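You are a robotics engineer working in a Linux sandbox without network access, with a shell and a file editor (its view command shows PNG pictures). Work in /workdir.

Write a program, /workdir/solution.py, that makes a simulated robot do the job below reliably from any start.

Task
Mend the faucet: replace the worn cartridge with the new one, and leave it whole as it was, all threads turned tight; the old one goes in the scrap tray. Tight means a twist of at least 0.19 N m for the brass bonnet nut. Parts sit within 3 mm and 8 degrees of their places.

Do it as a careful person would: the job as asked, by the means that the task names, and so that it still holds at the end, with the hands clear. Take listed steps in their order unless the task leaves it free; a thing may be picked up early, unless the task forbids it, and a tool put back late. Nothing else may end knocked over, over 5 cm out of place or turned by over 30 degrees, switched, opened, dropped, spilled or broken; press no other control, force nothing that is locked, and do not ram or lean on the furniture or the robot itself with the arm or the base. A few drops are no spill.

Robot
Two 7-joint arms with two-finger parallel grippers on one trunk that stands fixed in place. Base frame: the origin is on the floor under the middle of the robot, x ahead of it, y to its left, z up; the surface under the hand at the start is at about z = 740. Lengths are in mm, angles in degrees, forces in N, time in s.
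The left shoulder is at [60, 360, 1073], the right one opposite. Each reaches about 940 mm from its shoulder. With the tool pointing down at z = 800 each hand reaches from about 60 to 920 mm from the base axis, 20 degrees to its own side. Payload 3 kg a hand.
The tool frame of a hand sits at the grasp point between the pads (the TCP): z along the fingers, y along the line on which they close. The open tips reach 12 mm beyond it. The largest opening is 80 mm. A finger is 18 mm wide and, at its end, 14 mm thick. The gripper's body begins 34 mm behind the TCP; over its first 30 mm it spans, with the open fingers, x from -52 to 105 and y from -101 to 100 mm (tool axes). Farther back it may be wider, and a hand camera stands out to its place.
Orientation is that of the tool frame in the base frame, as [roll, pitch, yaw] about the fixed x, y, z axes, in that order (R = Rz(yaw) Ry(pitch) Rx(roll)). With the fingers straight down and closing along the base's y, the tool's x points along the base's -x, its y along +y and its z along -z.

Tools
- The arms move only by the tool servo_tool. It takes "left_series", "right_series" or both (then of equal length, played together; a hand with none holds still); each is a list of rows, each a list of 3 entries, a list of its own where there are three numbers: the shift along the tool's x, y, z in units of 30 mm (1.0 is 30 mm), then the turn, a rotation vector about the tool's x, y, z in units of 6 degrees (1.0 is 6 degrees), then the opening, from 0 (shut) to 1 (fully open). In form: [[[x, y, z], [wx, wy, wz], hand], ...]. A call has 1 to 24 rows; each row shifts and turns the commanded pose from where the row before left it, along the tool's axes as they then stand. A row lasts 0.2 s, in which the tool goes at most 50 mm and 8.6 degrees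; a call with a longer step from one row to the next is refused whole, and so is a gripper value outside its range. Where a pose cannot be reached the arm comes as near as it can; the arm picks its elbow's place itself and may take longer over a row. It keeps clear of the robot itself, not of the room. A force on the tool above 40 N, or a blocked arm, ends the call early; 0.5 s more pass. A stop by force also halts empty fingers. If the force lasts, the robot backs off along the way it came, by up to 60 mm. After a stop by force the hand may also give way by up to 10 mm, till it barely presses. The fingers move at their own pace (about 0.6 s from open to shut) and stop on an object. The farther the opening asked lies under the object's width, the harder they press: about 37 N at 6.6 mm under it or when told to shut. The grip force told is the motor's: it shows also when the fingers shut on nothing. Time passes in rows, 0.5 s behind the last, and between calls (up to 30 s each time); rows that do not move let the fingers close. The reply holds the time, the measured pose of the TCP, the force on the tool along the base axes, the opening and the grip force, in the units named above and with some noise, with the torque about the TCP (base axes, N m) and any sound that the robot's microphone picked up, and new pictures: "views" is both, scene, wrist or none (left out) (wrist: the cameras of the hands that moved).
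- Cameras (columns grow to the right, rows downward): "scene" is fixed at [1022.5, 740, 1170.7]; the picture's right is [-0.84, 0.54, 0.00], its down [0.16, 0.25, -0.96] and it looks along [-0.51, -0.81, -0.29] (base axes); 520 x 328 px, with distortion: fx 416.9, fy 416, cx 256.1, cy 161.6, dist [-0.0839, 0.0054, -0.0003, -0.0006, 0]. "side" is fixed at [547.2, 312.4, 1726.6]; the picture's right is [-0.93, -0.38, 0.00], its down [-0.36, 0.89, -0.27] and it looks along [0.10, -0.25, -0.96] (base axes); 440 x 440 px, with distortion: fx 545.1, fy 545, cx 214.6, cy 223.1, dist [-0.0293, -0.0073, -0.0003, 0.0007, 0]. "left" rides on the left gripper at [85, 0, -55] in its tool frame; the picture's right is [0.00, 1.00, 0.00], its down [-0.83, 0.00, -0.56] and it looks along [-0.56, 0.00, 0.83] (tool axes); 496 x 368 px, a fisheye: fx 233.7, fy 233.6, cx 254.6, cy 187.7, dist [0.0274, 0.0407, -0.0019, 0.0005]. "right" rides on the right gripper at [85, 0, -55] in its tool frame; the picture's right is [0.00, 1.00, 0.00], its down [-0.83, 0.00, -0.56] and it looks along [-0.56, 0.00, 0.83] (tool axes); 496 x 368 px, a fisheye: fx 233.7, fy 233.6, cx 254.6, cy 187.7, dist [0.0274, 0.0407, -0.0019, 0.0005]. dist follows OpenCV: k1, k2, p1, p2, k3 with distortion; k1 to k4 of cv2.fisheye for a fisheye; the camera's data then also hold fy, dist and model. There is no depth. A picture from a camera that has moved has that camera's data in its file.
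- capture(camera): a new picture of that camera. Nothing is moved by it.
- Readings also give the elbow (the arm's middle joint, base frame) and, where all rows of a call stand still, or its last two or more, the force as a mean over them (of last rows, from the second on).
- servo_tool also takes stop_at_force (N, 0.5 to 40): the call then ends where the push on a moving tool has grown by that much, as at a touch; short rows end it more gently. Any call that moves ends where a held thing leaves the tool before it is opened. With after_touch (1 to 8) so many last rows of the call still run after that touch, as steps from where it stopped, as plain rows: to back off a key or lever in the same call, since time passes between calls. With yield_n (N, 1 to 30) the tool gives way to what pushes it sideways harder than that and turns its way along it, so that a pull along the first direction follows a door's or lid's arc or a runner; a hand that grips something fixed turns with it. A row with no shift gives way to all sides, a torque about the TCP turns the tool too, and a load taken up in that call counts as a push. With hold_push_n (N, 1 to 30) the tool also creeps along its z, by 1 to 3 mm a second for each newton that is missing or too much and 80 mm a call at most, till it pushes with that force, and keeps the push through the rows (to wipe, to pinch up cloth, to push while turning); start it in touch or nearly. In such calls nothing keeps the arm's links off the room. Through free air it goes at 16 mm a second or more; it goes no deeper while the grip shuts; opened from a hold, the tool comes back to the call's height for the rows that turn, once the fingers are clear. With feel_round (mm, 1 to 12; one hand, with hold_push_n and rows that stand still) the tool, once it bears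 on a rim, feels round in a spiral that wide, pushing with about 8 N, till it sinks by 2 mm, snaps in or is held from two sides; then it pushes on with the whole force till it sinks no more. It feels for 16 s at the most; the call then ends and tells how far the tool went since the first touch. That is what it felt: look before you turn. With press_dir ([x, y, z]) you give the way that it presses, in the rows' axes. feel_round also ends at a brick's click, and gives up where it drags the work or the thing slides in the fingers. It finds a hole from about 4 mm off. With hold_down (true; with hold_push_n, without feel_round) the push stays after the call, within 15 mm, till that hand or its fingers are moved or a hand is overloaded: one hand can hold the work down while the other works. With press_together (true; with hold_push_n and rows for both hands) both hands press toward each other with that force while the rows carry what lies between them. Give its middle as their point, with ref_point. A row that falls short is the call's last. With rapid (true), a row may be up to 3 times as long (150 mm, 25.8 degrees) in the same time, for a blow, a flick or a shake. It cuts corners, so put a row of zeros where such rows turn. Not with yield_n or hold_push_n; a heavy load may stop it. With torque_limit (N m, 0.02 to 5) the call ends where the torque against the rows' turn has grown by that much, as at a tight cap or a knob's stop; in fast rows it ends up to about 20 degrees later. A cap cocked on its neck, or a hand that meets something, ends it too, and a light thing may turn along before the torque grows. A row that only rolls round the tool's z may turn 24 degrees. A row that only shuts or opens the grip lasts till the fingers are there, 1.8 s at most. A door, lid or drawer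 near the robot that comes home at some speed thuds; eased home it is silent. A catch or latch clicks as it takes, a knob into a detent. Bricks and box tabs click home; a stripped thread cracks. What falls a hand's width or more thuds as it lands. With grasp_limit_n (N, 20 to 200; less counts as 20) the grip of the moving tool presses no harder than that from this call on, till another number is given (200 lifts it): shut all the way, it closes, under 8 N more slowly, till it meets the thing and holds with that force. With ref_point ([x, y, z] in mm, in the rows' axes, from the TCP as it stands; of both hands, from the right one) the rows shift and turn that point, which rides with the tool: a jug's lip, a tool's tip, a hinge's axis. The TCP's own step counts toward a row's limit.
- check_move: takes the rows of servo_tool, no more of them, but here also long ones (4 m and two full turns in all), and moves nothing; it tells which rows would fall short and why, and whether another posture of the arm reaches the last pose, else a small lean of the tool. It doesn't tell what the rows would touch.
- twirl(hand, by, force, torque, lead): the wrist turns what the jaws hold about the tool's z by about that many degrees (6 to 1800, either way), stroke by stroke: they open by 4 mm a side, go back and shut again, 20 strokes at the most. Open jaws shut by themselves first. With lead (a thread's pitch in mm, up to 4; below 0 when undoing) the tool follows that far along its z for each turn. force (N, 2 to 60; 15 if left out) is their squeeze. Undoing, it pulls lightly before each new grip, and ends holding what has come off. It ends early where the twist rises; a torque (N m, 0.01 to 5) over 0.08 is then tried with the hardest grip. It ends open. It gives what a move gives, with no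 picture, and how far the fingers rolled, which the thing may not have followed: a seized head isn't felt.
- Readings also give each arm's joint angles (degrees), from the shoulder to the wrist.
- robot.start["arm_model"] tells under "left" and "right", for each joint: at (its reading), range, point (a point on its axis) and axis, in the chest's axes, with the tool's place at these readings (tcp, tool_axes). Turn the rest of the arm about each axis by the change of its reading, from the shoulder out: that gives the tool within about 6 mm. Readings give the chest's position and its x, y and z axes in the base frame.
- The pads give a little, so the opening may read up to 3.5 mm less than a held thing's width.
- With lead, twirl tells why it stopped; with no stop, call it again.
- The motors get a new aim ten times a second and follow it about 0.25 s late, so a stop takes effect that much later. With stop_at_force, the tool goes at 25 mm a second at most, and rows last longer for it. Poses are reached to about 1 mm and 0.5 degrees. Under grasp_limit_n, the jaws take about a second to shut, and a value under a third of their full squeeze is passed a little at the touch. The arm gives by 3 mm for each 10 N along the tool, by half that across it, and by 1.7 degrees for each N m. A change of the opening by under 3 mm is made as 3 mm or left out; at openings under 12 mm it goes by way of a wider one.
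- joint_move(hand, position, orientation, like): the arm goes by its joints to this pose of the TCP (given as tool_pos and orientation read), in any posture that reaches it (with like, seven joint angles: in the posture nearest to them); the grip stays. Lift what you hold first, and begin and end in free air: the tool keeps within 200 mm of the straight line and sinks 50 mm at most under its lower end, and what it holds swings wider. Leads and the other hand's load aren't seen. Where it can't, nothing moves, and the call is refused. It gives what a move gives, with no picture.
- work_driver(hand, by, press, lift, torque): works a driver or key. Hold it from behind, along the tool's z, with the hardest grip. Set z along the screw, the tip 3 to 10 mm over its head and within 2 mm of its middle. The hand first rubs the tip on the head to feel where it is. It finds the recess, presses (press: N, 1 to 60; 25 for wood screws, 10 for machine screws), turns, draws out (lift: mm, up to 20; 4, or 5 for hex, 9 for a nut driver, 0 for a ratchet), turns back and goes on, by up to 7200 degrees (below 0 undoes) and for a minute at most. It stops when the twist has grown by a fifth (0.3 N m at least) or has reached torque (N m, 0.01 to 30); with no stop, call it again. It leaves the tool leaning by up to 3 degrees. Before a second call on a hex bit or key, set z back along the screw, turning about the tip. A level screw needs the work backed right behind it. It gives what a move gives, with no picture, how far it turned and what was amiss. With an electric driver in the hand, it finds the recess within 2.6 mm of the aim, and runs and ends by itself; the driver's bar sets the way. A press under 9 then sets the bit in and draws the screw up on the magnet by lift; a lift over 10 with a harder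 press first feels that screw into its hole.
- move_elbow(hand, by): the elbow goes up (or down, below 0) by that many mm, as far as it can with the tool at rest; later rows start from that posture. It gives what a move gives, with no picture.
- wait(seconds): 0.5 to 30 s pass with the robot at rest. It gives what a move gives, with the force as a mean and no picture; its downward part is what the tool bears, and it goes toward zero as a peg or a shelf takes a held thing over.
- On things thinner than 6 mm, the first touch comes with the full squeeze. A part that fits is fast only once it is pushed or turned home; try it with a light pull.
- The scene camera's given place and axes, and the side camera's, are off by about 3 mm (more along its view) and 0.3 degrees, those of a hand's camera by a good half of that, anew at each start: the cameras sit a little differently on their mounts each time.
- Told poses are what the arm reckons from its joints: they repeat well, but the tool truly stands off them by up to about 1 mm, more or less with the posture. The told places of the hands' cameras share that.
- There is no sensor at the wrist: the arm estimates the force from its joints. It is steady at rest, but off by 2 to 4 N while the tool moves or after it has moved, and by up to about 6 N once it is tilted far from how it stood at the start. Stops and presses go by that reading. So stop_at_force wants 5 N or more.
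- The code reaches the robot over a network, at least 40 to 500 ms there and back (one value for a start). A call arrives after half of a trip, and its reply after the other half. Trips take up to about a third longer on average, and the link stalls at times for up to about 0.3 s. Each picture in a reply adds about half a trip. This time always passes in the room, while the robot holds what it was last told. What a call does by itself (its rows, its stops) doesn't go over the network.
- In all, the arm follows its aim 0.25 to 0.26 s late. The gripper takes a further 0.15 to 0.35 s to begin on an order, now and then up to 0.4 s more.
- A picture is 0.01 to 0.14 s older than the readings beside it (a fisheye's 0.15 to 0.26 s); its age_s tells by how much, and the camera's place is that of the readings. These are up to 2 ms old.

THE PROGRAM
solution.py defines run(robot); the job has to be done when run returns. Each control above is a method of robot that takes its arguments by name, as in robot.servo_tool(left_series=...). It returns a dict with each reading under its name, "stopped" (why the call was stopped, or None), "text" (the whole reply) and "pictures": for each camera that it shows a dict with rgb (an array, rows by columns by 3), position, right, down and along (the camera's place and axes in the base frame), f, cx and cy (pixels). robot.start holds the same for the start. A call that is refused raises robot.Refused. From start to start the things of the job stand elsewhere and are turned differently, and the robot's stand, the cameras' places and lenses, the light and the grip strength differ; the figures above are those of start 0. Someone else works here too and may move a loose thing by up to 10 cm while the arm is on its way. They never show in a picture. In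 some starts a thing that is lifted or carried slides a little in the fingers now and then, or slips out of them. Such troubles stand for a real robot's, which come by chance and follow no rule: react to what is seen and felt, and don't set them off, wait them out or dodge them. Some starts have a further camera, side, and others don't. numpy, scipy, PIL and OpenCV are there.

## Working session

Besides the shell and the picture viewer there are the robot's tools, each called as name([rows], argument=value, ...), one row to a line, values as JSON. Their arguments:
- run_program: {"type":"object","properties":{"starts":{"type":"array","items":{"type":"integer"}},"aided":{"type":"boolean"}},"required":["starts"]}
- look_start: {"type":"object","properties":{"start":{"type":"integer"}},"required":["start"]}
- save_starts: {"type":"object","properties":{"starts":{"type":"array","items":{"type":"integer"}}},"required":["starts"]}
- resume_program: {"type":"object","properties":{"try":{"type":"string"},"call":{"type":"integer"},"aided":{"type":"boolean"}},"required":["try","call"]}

Start 0 reads:
time_s: 0.0
left_tool_pos: [483.4, 204.1, 1040.5]
left_orientation: [180.0, -0.1, 180.0]
left_wrist_force: [-0.1, 0.0, 0.0]
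left_torque: [0.0, -0.02, 0.01]
left_finger_gap: 80.0
left_grip_force: 0.0
left_joint angles: [13.1, -14.5, 6.9, 139.3, 2.1, 55.2, 18.6]
left_elbow: [58.0, 350.0, 1398.9]
right_tool_pos: [636.0, -248.4, 1094.3]
right_orientation: [180.0, 0.0, -180.0]
right_wrist_force: [0.0, 0.0, 0.0]
right_torque: [0.0, 0.0, 0.0]
right_finger_gap: 80.0
right_grip_force: 0.1
right_joint angles: [6.1, 5.8, 5.1, 107.8, -0.5, 66.5, 11.3]
right_elbow: [172.1, -341.2, 1379.1]
chest position: [0.0, -0.0, 1073.0]
chest axes: [[1.0, 0.0, 0.0], [0.0, 1.0, 0.0], [0.0, 0.0, 1.0]]
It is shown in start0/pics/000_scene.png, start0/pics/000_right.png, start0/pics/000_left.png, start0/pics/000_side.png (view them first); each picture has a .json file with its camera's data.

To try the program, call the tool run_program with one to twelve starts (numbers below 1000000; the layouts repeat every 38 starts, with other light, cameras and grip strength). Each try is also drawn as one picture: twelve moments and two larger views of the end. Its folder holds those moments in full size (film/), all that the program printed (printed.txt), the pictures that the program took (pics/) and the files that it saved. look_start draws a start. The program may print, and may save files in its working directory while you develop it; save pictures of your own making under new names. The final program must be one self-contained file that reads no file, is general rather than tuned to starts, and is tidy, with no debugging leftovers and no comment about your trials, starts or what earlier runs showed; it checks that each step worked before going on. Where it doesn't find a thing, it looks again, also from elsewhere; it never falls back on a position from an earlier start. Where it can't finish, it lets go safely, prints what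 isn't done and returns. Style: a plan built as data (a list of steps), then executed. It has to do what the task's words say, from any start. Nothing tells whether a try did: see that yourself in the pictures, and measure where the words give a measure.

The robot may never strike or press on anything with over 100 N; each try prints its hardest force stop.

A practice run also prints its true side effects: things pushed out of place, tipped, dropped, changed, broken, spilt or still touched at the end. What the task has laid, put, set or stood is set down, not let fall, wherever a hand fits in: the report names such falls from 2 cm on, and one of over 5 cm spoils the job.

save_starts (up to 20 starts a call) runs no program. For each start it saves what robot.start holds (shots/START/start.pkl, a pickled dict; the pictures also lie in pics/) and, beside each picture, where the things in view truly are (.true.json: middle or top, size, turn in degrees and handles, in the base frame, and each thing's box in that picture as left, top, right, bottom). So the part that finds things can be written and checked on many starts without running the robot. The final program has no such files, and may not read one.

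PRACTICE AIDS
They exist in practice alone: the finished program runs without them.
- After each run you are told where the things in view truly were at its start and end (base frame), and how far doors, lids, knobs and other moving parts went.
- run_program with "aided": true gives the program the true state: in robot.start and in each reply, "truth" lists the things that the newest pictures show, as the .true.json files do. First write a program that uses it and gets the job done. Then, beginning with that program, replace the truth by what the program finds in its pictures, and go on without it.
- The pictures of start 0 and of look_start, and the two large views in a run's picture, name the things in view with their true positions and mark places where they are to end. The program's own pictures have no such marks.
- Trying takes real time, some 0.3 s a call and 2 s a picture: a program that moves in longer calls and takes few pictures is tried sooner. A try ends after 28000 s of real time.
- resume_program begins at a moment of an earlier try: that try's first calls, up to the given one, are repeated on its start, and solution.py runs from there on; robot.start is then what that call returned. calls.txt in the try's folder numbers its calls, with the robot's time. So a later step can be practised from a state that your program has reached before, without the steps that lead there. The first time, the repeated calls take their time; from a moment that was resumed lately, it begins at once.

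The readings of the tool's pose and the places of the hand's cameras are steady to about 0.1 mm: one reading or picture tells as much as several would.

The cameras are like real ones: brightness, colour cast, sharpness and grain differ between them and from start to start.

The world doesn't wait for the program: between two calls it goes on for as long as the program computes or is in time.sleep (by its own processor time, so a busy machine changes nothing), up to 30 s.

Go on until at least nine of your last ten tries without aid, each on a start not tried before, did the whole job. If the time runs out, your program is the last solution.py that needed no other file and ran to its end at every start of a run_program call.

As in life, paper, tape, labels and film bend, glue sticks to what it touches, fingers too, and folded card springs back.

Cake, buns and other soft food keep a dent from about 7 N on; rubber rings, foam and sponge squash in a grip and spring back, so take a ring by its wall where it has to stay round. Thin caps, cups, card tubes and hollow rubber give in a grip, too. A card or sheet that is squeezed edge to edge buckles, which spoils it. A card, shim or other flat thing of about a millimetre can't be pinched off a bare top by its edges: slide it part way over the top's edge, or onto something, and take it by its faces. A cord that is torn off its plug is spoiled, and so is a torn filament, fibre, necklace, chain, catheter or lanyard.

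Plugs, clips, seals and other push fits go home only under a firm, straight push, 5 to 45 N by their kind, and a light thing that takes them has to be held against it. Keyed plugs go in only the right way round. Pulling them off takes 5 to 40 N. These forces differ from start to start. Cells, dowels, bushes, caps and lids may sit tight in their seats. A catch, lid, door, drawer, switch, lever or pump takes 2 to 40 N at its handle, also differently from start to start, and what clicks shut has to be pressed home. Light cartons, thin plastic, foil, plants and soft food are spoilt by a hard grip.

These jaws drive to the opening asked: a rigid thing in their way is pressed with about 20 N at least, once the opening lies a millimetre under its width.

```bash
cd /workdir; ls -laR . | head -50; cat start0/pics/*.json; nproc; free -g; python3 -c "import cv2, numpy, scipy; print(cv2.__version__, numpy.__version__, scipy.__version__)"
```

```text
.:
total 16
drwxr-xr-x  4 agent agent 4096 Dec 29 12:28 .
drwxr-xr-x 22 root  root  4096 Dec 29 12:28 ..
drwxr-xr-x  2 agent agent 4096 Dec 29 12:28 pics
drwxr-xr-x  3 agent agent 4096 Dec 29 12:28 start0

./pics:
total 8
drwxr-xr-x 2 agent agent 4096 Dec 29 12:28 .
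drwxr-xr-x 4 agent agent 4096 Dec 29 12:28 ..

./start0:
total 12
drwxr-xr-x 3 agent agent 4096 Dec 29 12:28 .
drwxr-xr-x 4 agent agent 4096 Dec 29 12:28 ..
drwxr-xr-x 2 agent agent 4096 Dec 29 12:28 pics

./start0/pics:
total 1052
drwxr-xr-x 2 agent agent   4096 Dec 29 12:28 .
drwxr-xr-x 3 agent agent   4096 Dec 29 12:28 ..
-rw-r--r-- 1 agent agent    271 Jan  1  1970 000_left.json
-rw-r--r-- 1 agent agent 268313 Jan  1  1970 000_left.png
-rw-r--r-- 1 agent agent    272 Jan  1  1970 000_right.json
-rw-r--r-- 1 agent agent 232660 Jan  1  1970 000_right.png
-rw-r--r-- 1 agent agent    276 Jan  1  1970 000_scene.json
-rw-r--r-- 1 agent agent 250055 Jan  1  1970 000_scene.png
-rw-r--r-- 1 agent agent    277 Jan  1  1970 000_side.json
-rw-r--r-- 1 agent agent 292433 Jan  1  1970 000_side.png
{"position": [398.3, 203.9, 1095.7], "right": [-0.0001, 1.0, -0.0005], "down": [0.8277, 0.0004, 0.5611], "along": [0.5611, -0.0004, -0.8277], "f": 233.7, "cx": 254.6, "cy": 187.7, "fy": 233.6, "dist": [0.0274, 0.0407, -0.0019, 0.0005], "model": "fisheye", "age_s": 0.189}{"position": [550.7, -248.4, 1149.1], "right": [0.0008, 1.0, -0.0004], "down": [0.8272, -0.0004, 0.5618], "along": [0.5618, -0.0008, -0.8272], "f": 233.7, "cx": 254.6, "cy": 187.7, "fy": 233.6, "dist": [0.0274, 0.0407, -0.0019, 0.0005], "model": "fisheye", "age_s": 0.182}{"position": [1022.5, 740.0, 1170.7], "right": [-0.8434, 0.5373, 0.0], "down": [0.1563, 0.2454, -0.9567], "along": [-0.5141, -0.8069, -0.291], "f": 416.9, "cx": 256.1, "cy": 161.6, "fy": 416.0, "dist": [-0.0839, 0.0054, -0.0003, -0.0006, 0], "model": "radial", "age_s": 0.071}{"position": [547.2, 312.4, 1726.6], "right": [-0.9264, -0.3767, 0.0], "down": [-0.3623, 0.8909, -0.2739], "along": [0.1032, -0.2537, -0.9618], "f": 545.1, "cx": 214.6, "cy": 223.1, "fy":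 545.0, "dist": [-0.0293, -0.0073, -0.0003, 0.0007, 0], "model": "radial", "age_s": 0.043}2
               total        used        free      shared  buff/cache   available
Mem:               3           0           3           0           0           3
Swap:              0           0           0
4.12.0 2.3.5 1.16.1
```

View /workdir/start0/pics/000_scene.png

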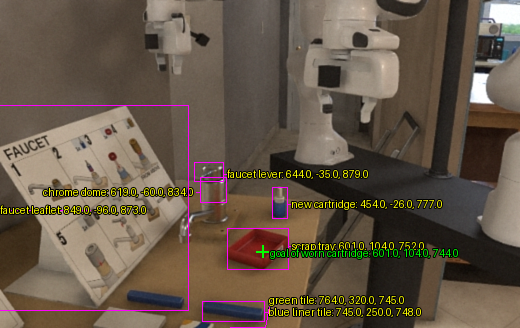

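View /workdir/start0/pics/000_side.png

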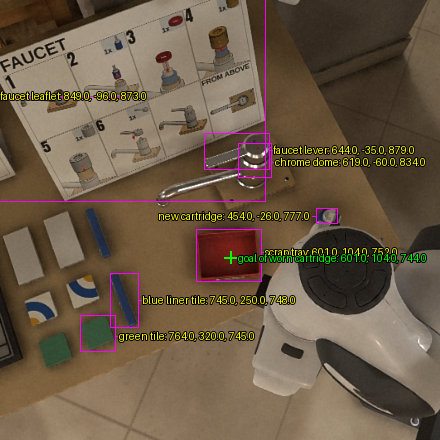

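View /workdir/start0/pics/000_left.png

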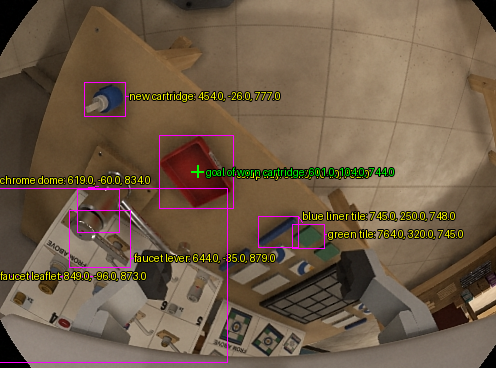

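View /workdir/start0/pics/000_right.png

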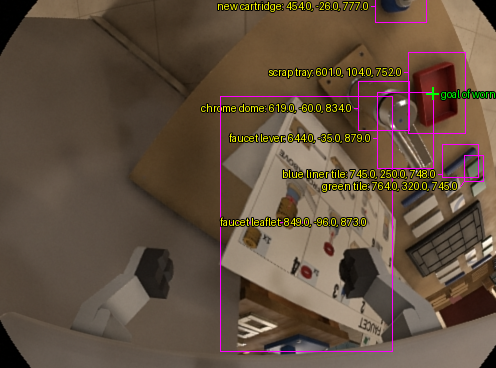

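save_starts(starts=[0,1,2,3,4,5,6,7,8,9,10,11,12,13,14,15,16,17,18,19])

```text
shots/0: start.pkl, pics/000_scene.true.json, pics/000_right.true.json, pics/000_left.true.json, pics/000_side.true.json
shots/1: start.pkl, pics/000_scene.true.json, pics/000_right.true.json, pics/000_left.true.json, pics/000_side.true.json
shots/2: start.pkl, pics/000_scene.true.json, pics/000_right.true.json, pics/000_left.true.json, pics/000_side.true.json
shots/3: start.pkl, pics/000_scene.true.json, pics/000_right.true.json, pics/000_left.true.json, pics/000_side.true.json
shots/4: start.pkl, pics/000_scene.true.json, pics/000_right.true.json, pics/000_left.true.json, pics/000_side.true.json
shots/5: start.pkl, pics/000_scene.true.json, pics/000_right.true.json, pics/000_left.true.json, pics/000_side.true.json
shots/6: start.pkl, pics/000_scene.true.json, pics/000_right.true.json, pics/000_left.true.json, pics/000_side.true.json
shots/7: start.pkl, pics/000_scene.true.json, pics/000_right.true.json, pics/000_left.true.json, pics/000_side.true.json
shots/8: start.pkl, pics/000_scene.true.json, pics/000_right.true.json, pics/000_left.true.json, pics/000_side.true.json
shots/9: start.pkl, pics/000_scene.true.json, pics/000_right.true.json, pics/000_left.true.json, pics/000_side.true.json
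shots/10: start.pkl, pics/000_scene.true.json, pics/000_right.true.json, pics/000_left.true.json, pics/000_side.true.json
shots/11: start.pkl, pics/000_scene.true.json, pics/000_right.true.json, pics/000_left.true.json, pics/000_side.true.json
shots/12: start.pkl, pics/000_scene.true.json, pics/000_right.true.json, pics/000_left.true.json, pics/000_side.true.json
shots/13: start.pkl, pics/000_scene.true.json, pics/000_right.true.json, pics/000_left.true.json, pics/000_side.true.json
shots/14: start.pkl, pics/000_scene.true.json, pics/000_right.true.json, pics/000_left.true.json, pics/000_side.true.json
shots/15: start.pkl, pics/000_scene.true.json, pics/000_right.true.json, pics/000_left.true.json, pics/000_side.true.json
shots/16: start.pkl, pics/000_scene.true.json, pics/000_right.true.json, pics/000_left.true.json, pics/000_side.true.json
shots/17: start.pkl, pics/000_scene.true.json, pics/000_right.true.json, pics/000_left.true.json, pics/000_side.true.json
shots/18: start.pkl, pics/000_scene.true.json, pics/000_right.true.json, pics/000_left.true.json, pics/000_side.true.json
shots/19: start.pkl, pics/000_scene.true.json, pics/000_right.true.json, pics/000_left.true.json, pics/000_side.true.json
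```

```bash
cd /workdir; ls shots shots/0 shots/0/pics; cat shots/0/pics/*side*.true.json; echo; cat shots/0/pics/*left*.true.json
```

```text
shots:
0
1
10
11
12
13
14
15
16
17
18
19
2
3
4
5
6
7
8
9

shots/0:
pics
start.pkl

shots/0/pics:
000_left.json
000_left.png
000_left.true.json
000_right.json
000_right.png
000_right.true.json
000_scene.json
000_scene.png
000_scene.true.json
000_side.json
000_side.png
000_side.true.json
{"time_s": 0.0, "things": [{"name": "new cartridge", "centre": [454.0, -26.0, 777.0], "size": [35.0, 38.0, 74.0], "yaw": 97.0, "tilt": 0, "foot_top_z": [740.0, 814.0], "box": [316, 208, 337, 223]}, {"name": "faucet lever", "centre": [644.0, -35.0, 879.0], "size": [115.0, 45.0, 40.0], "yaw": -135.0, "tilt": 4, "foot_top_z": [855.0, 903.0], "box": [204, 133, 269, 169]}, {"name": "chrome dome", "centre": [619.0, -60.0, 834.0], "size": [55.0, 55.0, 48.0], "yaw": -135.0, "tilt": 0, "foot_top_z": [810.0, 858.0], "box": [238, 143, 271, 177]}, {"name": "scrap tray", "top": [601.0, 104.0, 744.0], "size": [100.0, 76.0], "yaw": -153.0}, {"name": "scrap tray", "centre": [601.0, 104.0, 752.0], "size": [110.0, 85.0, 25.0], "yaw": -153.0, "tilt": 0, "foot_top_z": [740.0, 765.0], "box": [196, 229, 261, 281]}, {"name": "faucet leaflet", "centre": [849.0, -96.0, 873.0], "size": [420.0, 193.0, 265.0], "yaw": -134.0, "tilt": 0, "foot_top_z": [740.0, 1005.0], "box": [-12, -5, 265, 201]}, {"name": "blue liner tile", "centre": [745.0, 250.0, 748.0], "size": [100.0, 16.0, 16.0], "yaw": -45.0, "tilt": 0, "foot_top_z": [740.0, 756.0], "box": [110, 273, 138, 327]}, {"name": "green tile", "centre": [764.0, 320.0, 745.0], "size": [48.0, 48.0, 10.0], "yaw": -135.0, "tilt": 0, "foot_top_z": [740.0, 750.0], "box": [80, 315, 115, 351]}]}
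{"time_s": 0.0, "things": [{"name": "new cartridge", "centre": [454.0, -26.0, 777.0], "size": [35.0, 38.0, 74.0], "yaw": 97.0, "tilt": 0, "foot_top_z": [740.0, 814.0], "box": [84, 82, 125, 116]}, {"name": "faucet lever", "centre": [644.0, -35.0, 879.0], "size": [115.0, 45.0, 40.0], "yaw": -135.0, "tilt": 4, "foot_top_z": [855.0, 903.0], "box": [69, 210, 130, 267]}, {"name": "chrome dome", "centre": [619.0, -60.0, 834.0], "size": [55.0, 55.0, 48.0], "yaw": -135.0, "tilt": 0, "foot_top_z": [810.0, 858.0], "box": [77, 189, 119, 232]}, {"name": "scrap tray", "top": [601.0, 104.0, 744.0], "size": [100.0, 76.0], "yaw": -153.0}, {"name": "scrap tray", "centre": [601.0, 104.0, 752.0], "size": [110.0, 85.0, 25.0], "yaw": -153.0, "tilt": 0, "foot_top_z": [740.0, 765.0], "box": [159, 135, 233, 208]}, {"name": "faucet leaflet", "centre": [849.0, -96.0, 873.0], "size": [420.0, 193.0, 265.0], "yaw": -134.0, "tilt": 0, "foot_top_z": [740.0, 1005.0], "box": [-16, 188, 227, 362]}, {"name": "blue liner tile", "centre": [745.0, 250.0, 748.0], "size": [100.0, 16.0, 16.0], "yaw": -45.0, "tilt": 0, "foot_top_z": [740.0, 756.0], "box": [258, 216, 298, 247]}, {"name": "green tile", "centre": [764.0, 320.0, 745.0], "size": [48.0, 48.0, 10.0], "yaw": -135.0, "tilt": 0, "foot_top_z": [740.0, 750.0], "box": [292, 224, 324, 248]}]}
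```

save_starts(starts=[20,21,22,23,24,25,26,27,28,29,30,31,32,33,34,35,36,37,38,39])

```text
shots/20: start.pkl, pics/000_scene.true.json, pics/000_right.true.json, pics/000_left.true.json, pics/000_side.true.json
shots/21: start.pkl, pics/000_scene.true.json, pics/000_right.true.json, pics/000_left.true.json, pics/000_side.true.json
shots/22: start.pkl, pics/000_scene.true.json, pics/000_right.true.json, pics/000_left.true.json, pics/000_side.true.json
shots/23: start.pkl, pics/000_scene.true.json, pics/000_right.true.json, pics/000_left.true.json, pics/000_side.true.json
shots/24: start.pkl, pics/000_scene.true.json, pics/000_right.true.json, pics/000_left.true.json, pics/000_side.true.json
shots/25: start.pkl, pics/000_scene.true.json, pics/000_right.true.json, pics/000_left.true.json, pics/000_side.true.json
shots/26: start.pkl, pics/000_scene.true.json, pics/000_right.true.json, pics/000_left.true.json, pics/000_side.true.json
shots/27: start.pkl, pics/000_scene.true.json, pics/000_right.true.json, pics/000_left.true.json, pics/000_side.true.json
shots/28: start.pkl, pics/000_scene.true.json, pics/000_right.true.json, pics/000_left.true.json, pics/000_side.true.json
shots/29: start.pkl, pics/000_scene.true.json, pics/000_right.true.json, pics/000_left.true.json, pics/000_side.true.json
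shots/30: start.pkl, pics/000_scene.true.json, pics/000_right.true.json, pics/000_left.true.json, pics/000_side.true.json
shots/31: start.pkl, pics/000_scene.true.json, pics/000_right.true.json, pics/000_left.true.json, pics/000_side.true.json
shots/32: start.pkl, pics/000_scene.true.json, pics/000_right.true.json, pics/000_left.true.json, pics/000_side.true.json
shots/33: start.pkl, pics/000_scene.true.json, pics/000_right.true.json, pics/000_left.true.json, pics/000_side.true.json
shots/34: start.pkl, pics/000_scene.true.json, pics/000_right.true.json, pics/000_left.true.json, pics/000_side.true.json
shots/35: start.pkl, pics/000_scene.true.json, pics/000_right.true.json, pics/000_left.true.json, pics/000_side.true.json
shots/36: start.pkl, pics/000_scene.true.json, pics/000_right.true.json, pics/000_left.true.json, pics/000_side.true.json
shots/37: start.pkl, pics/000_scene.true.json, pics/000_right.true.json, pics/000_left.true.json, pics/000_side.true.json
shots/38: start.pkl, pics/000_scene.true.json, pics/000_right.true.json, pics/000_left.true.json, pics/000_side.true.json
shots/39: start.pkl, pics/000_scene.true.json, pics/000_right.true.json, pics/000_left.true.json, pics/000_side.true.json
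```

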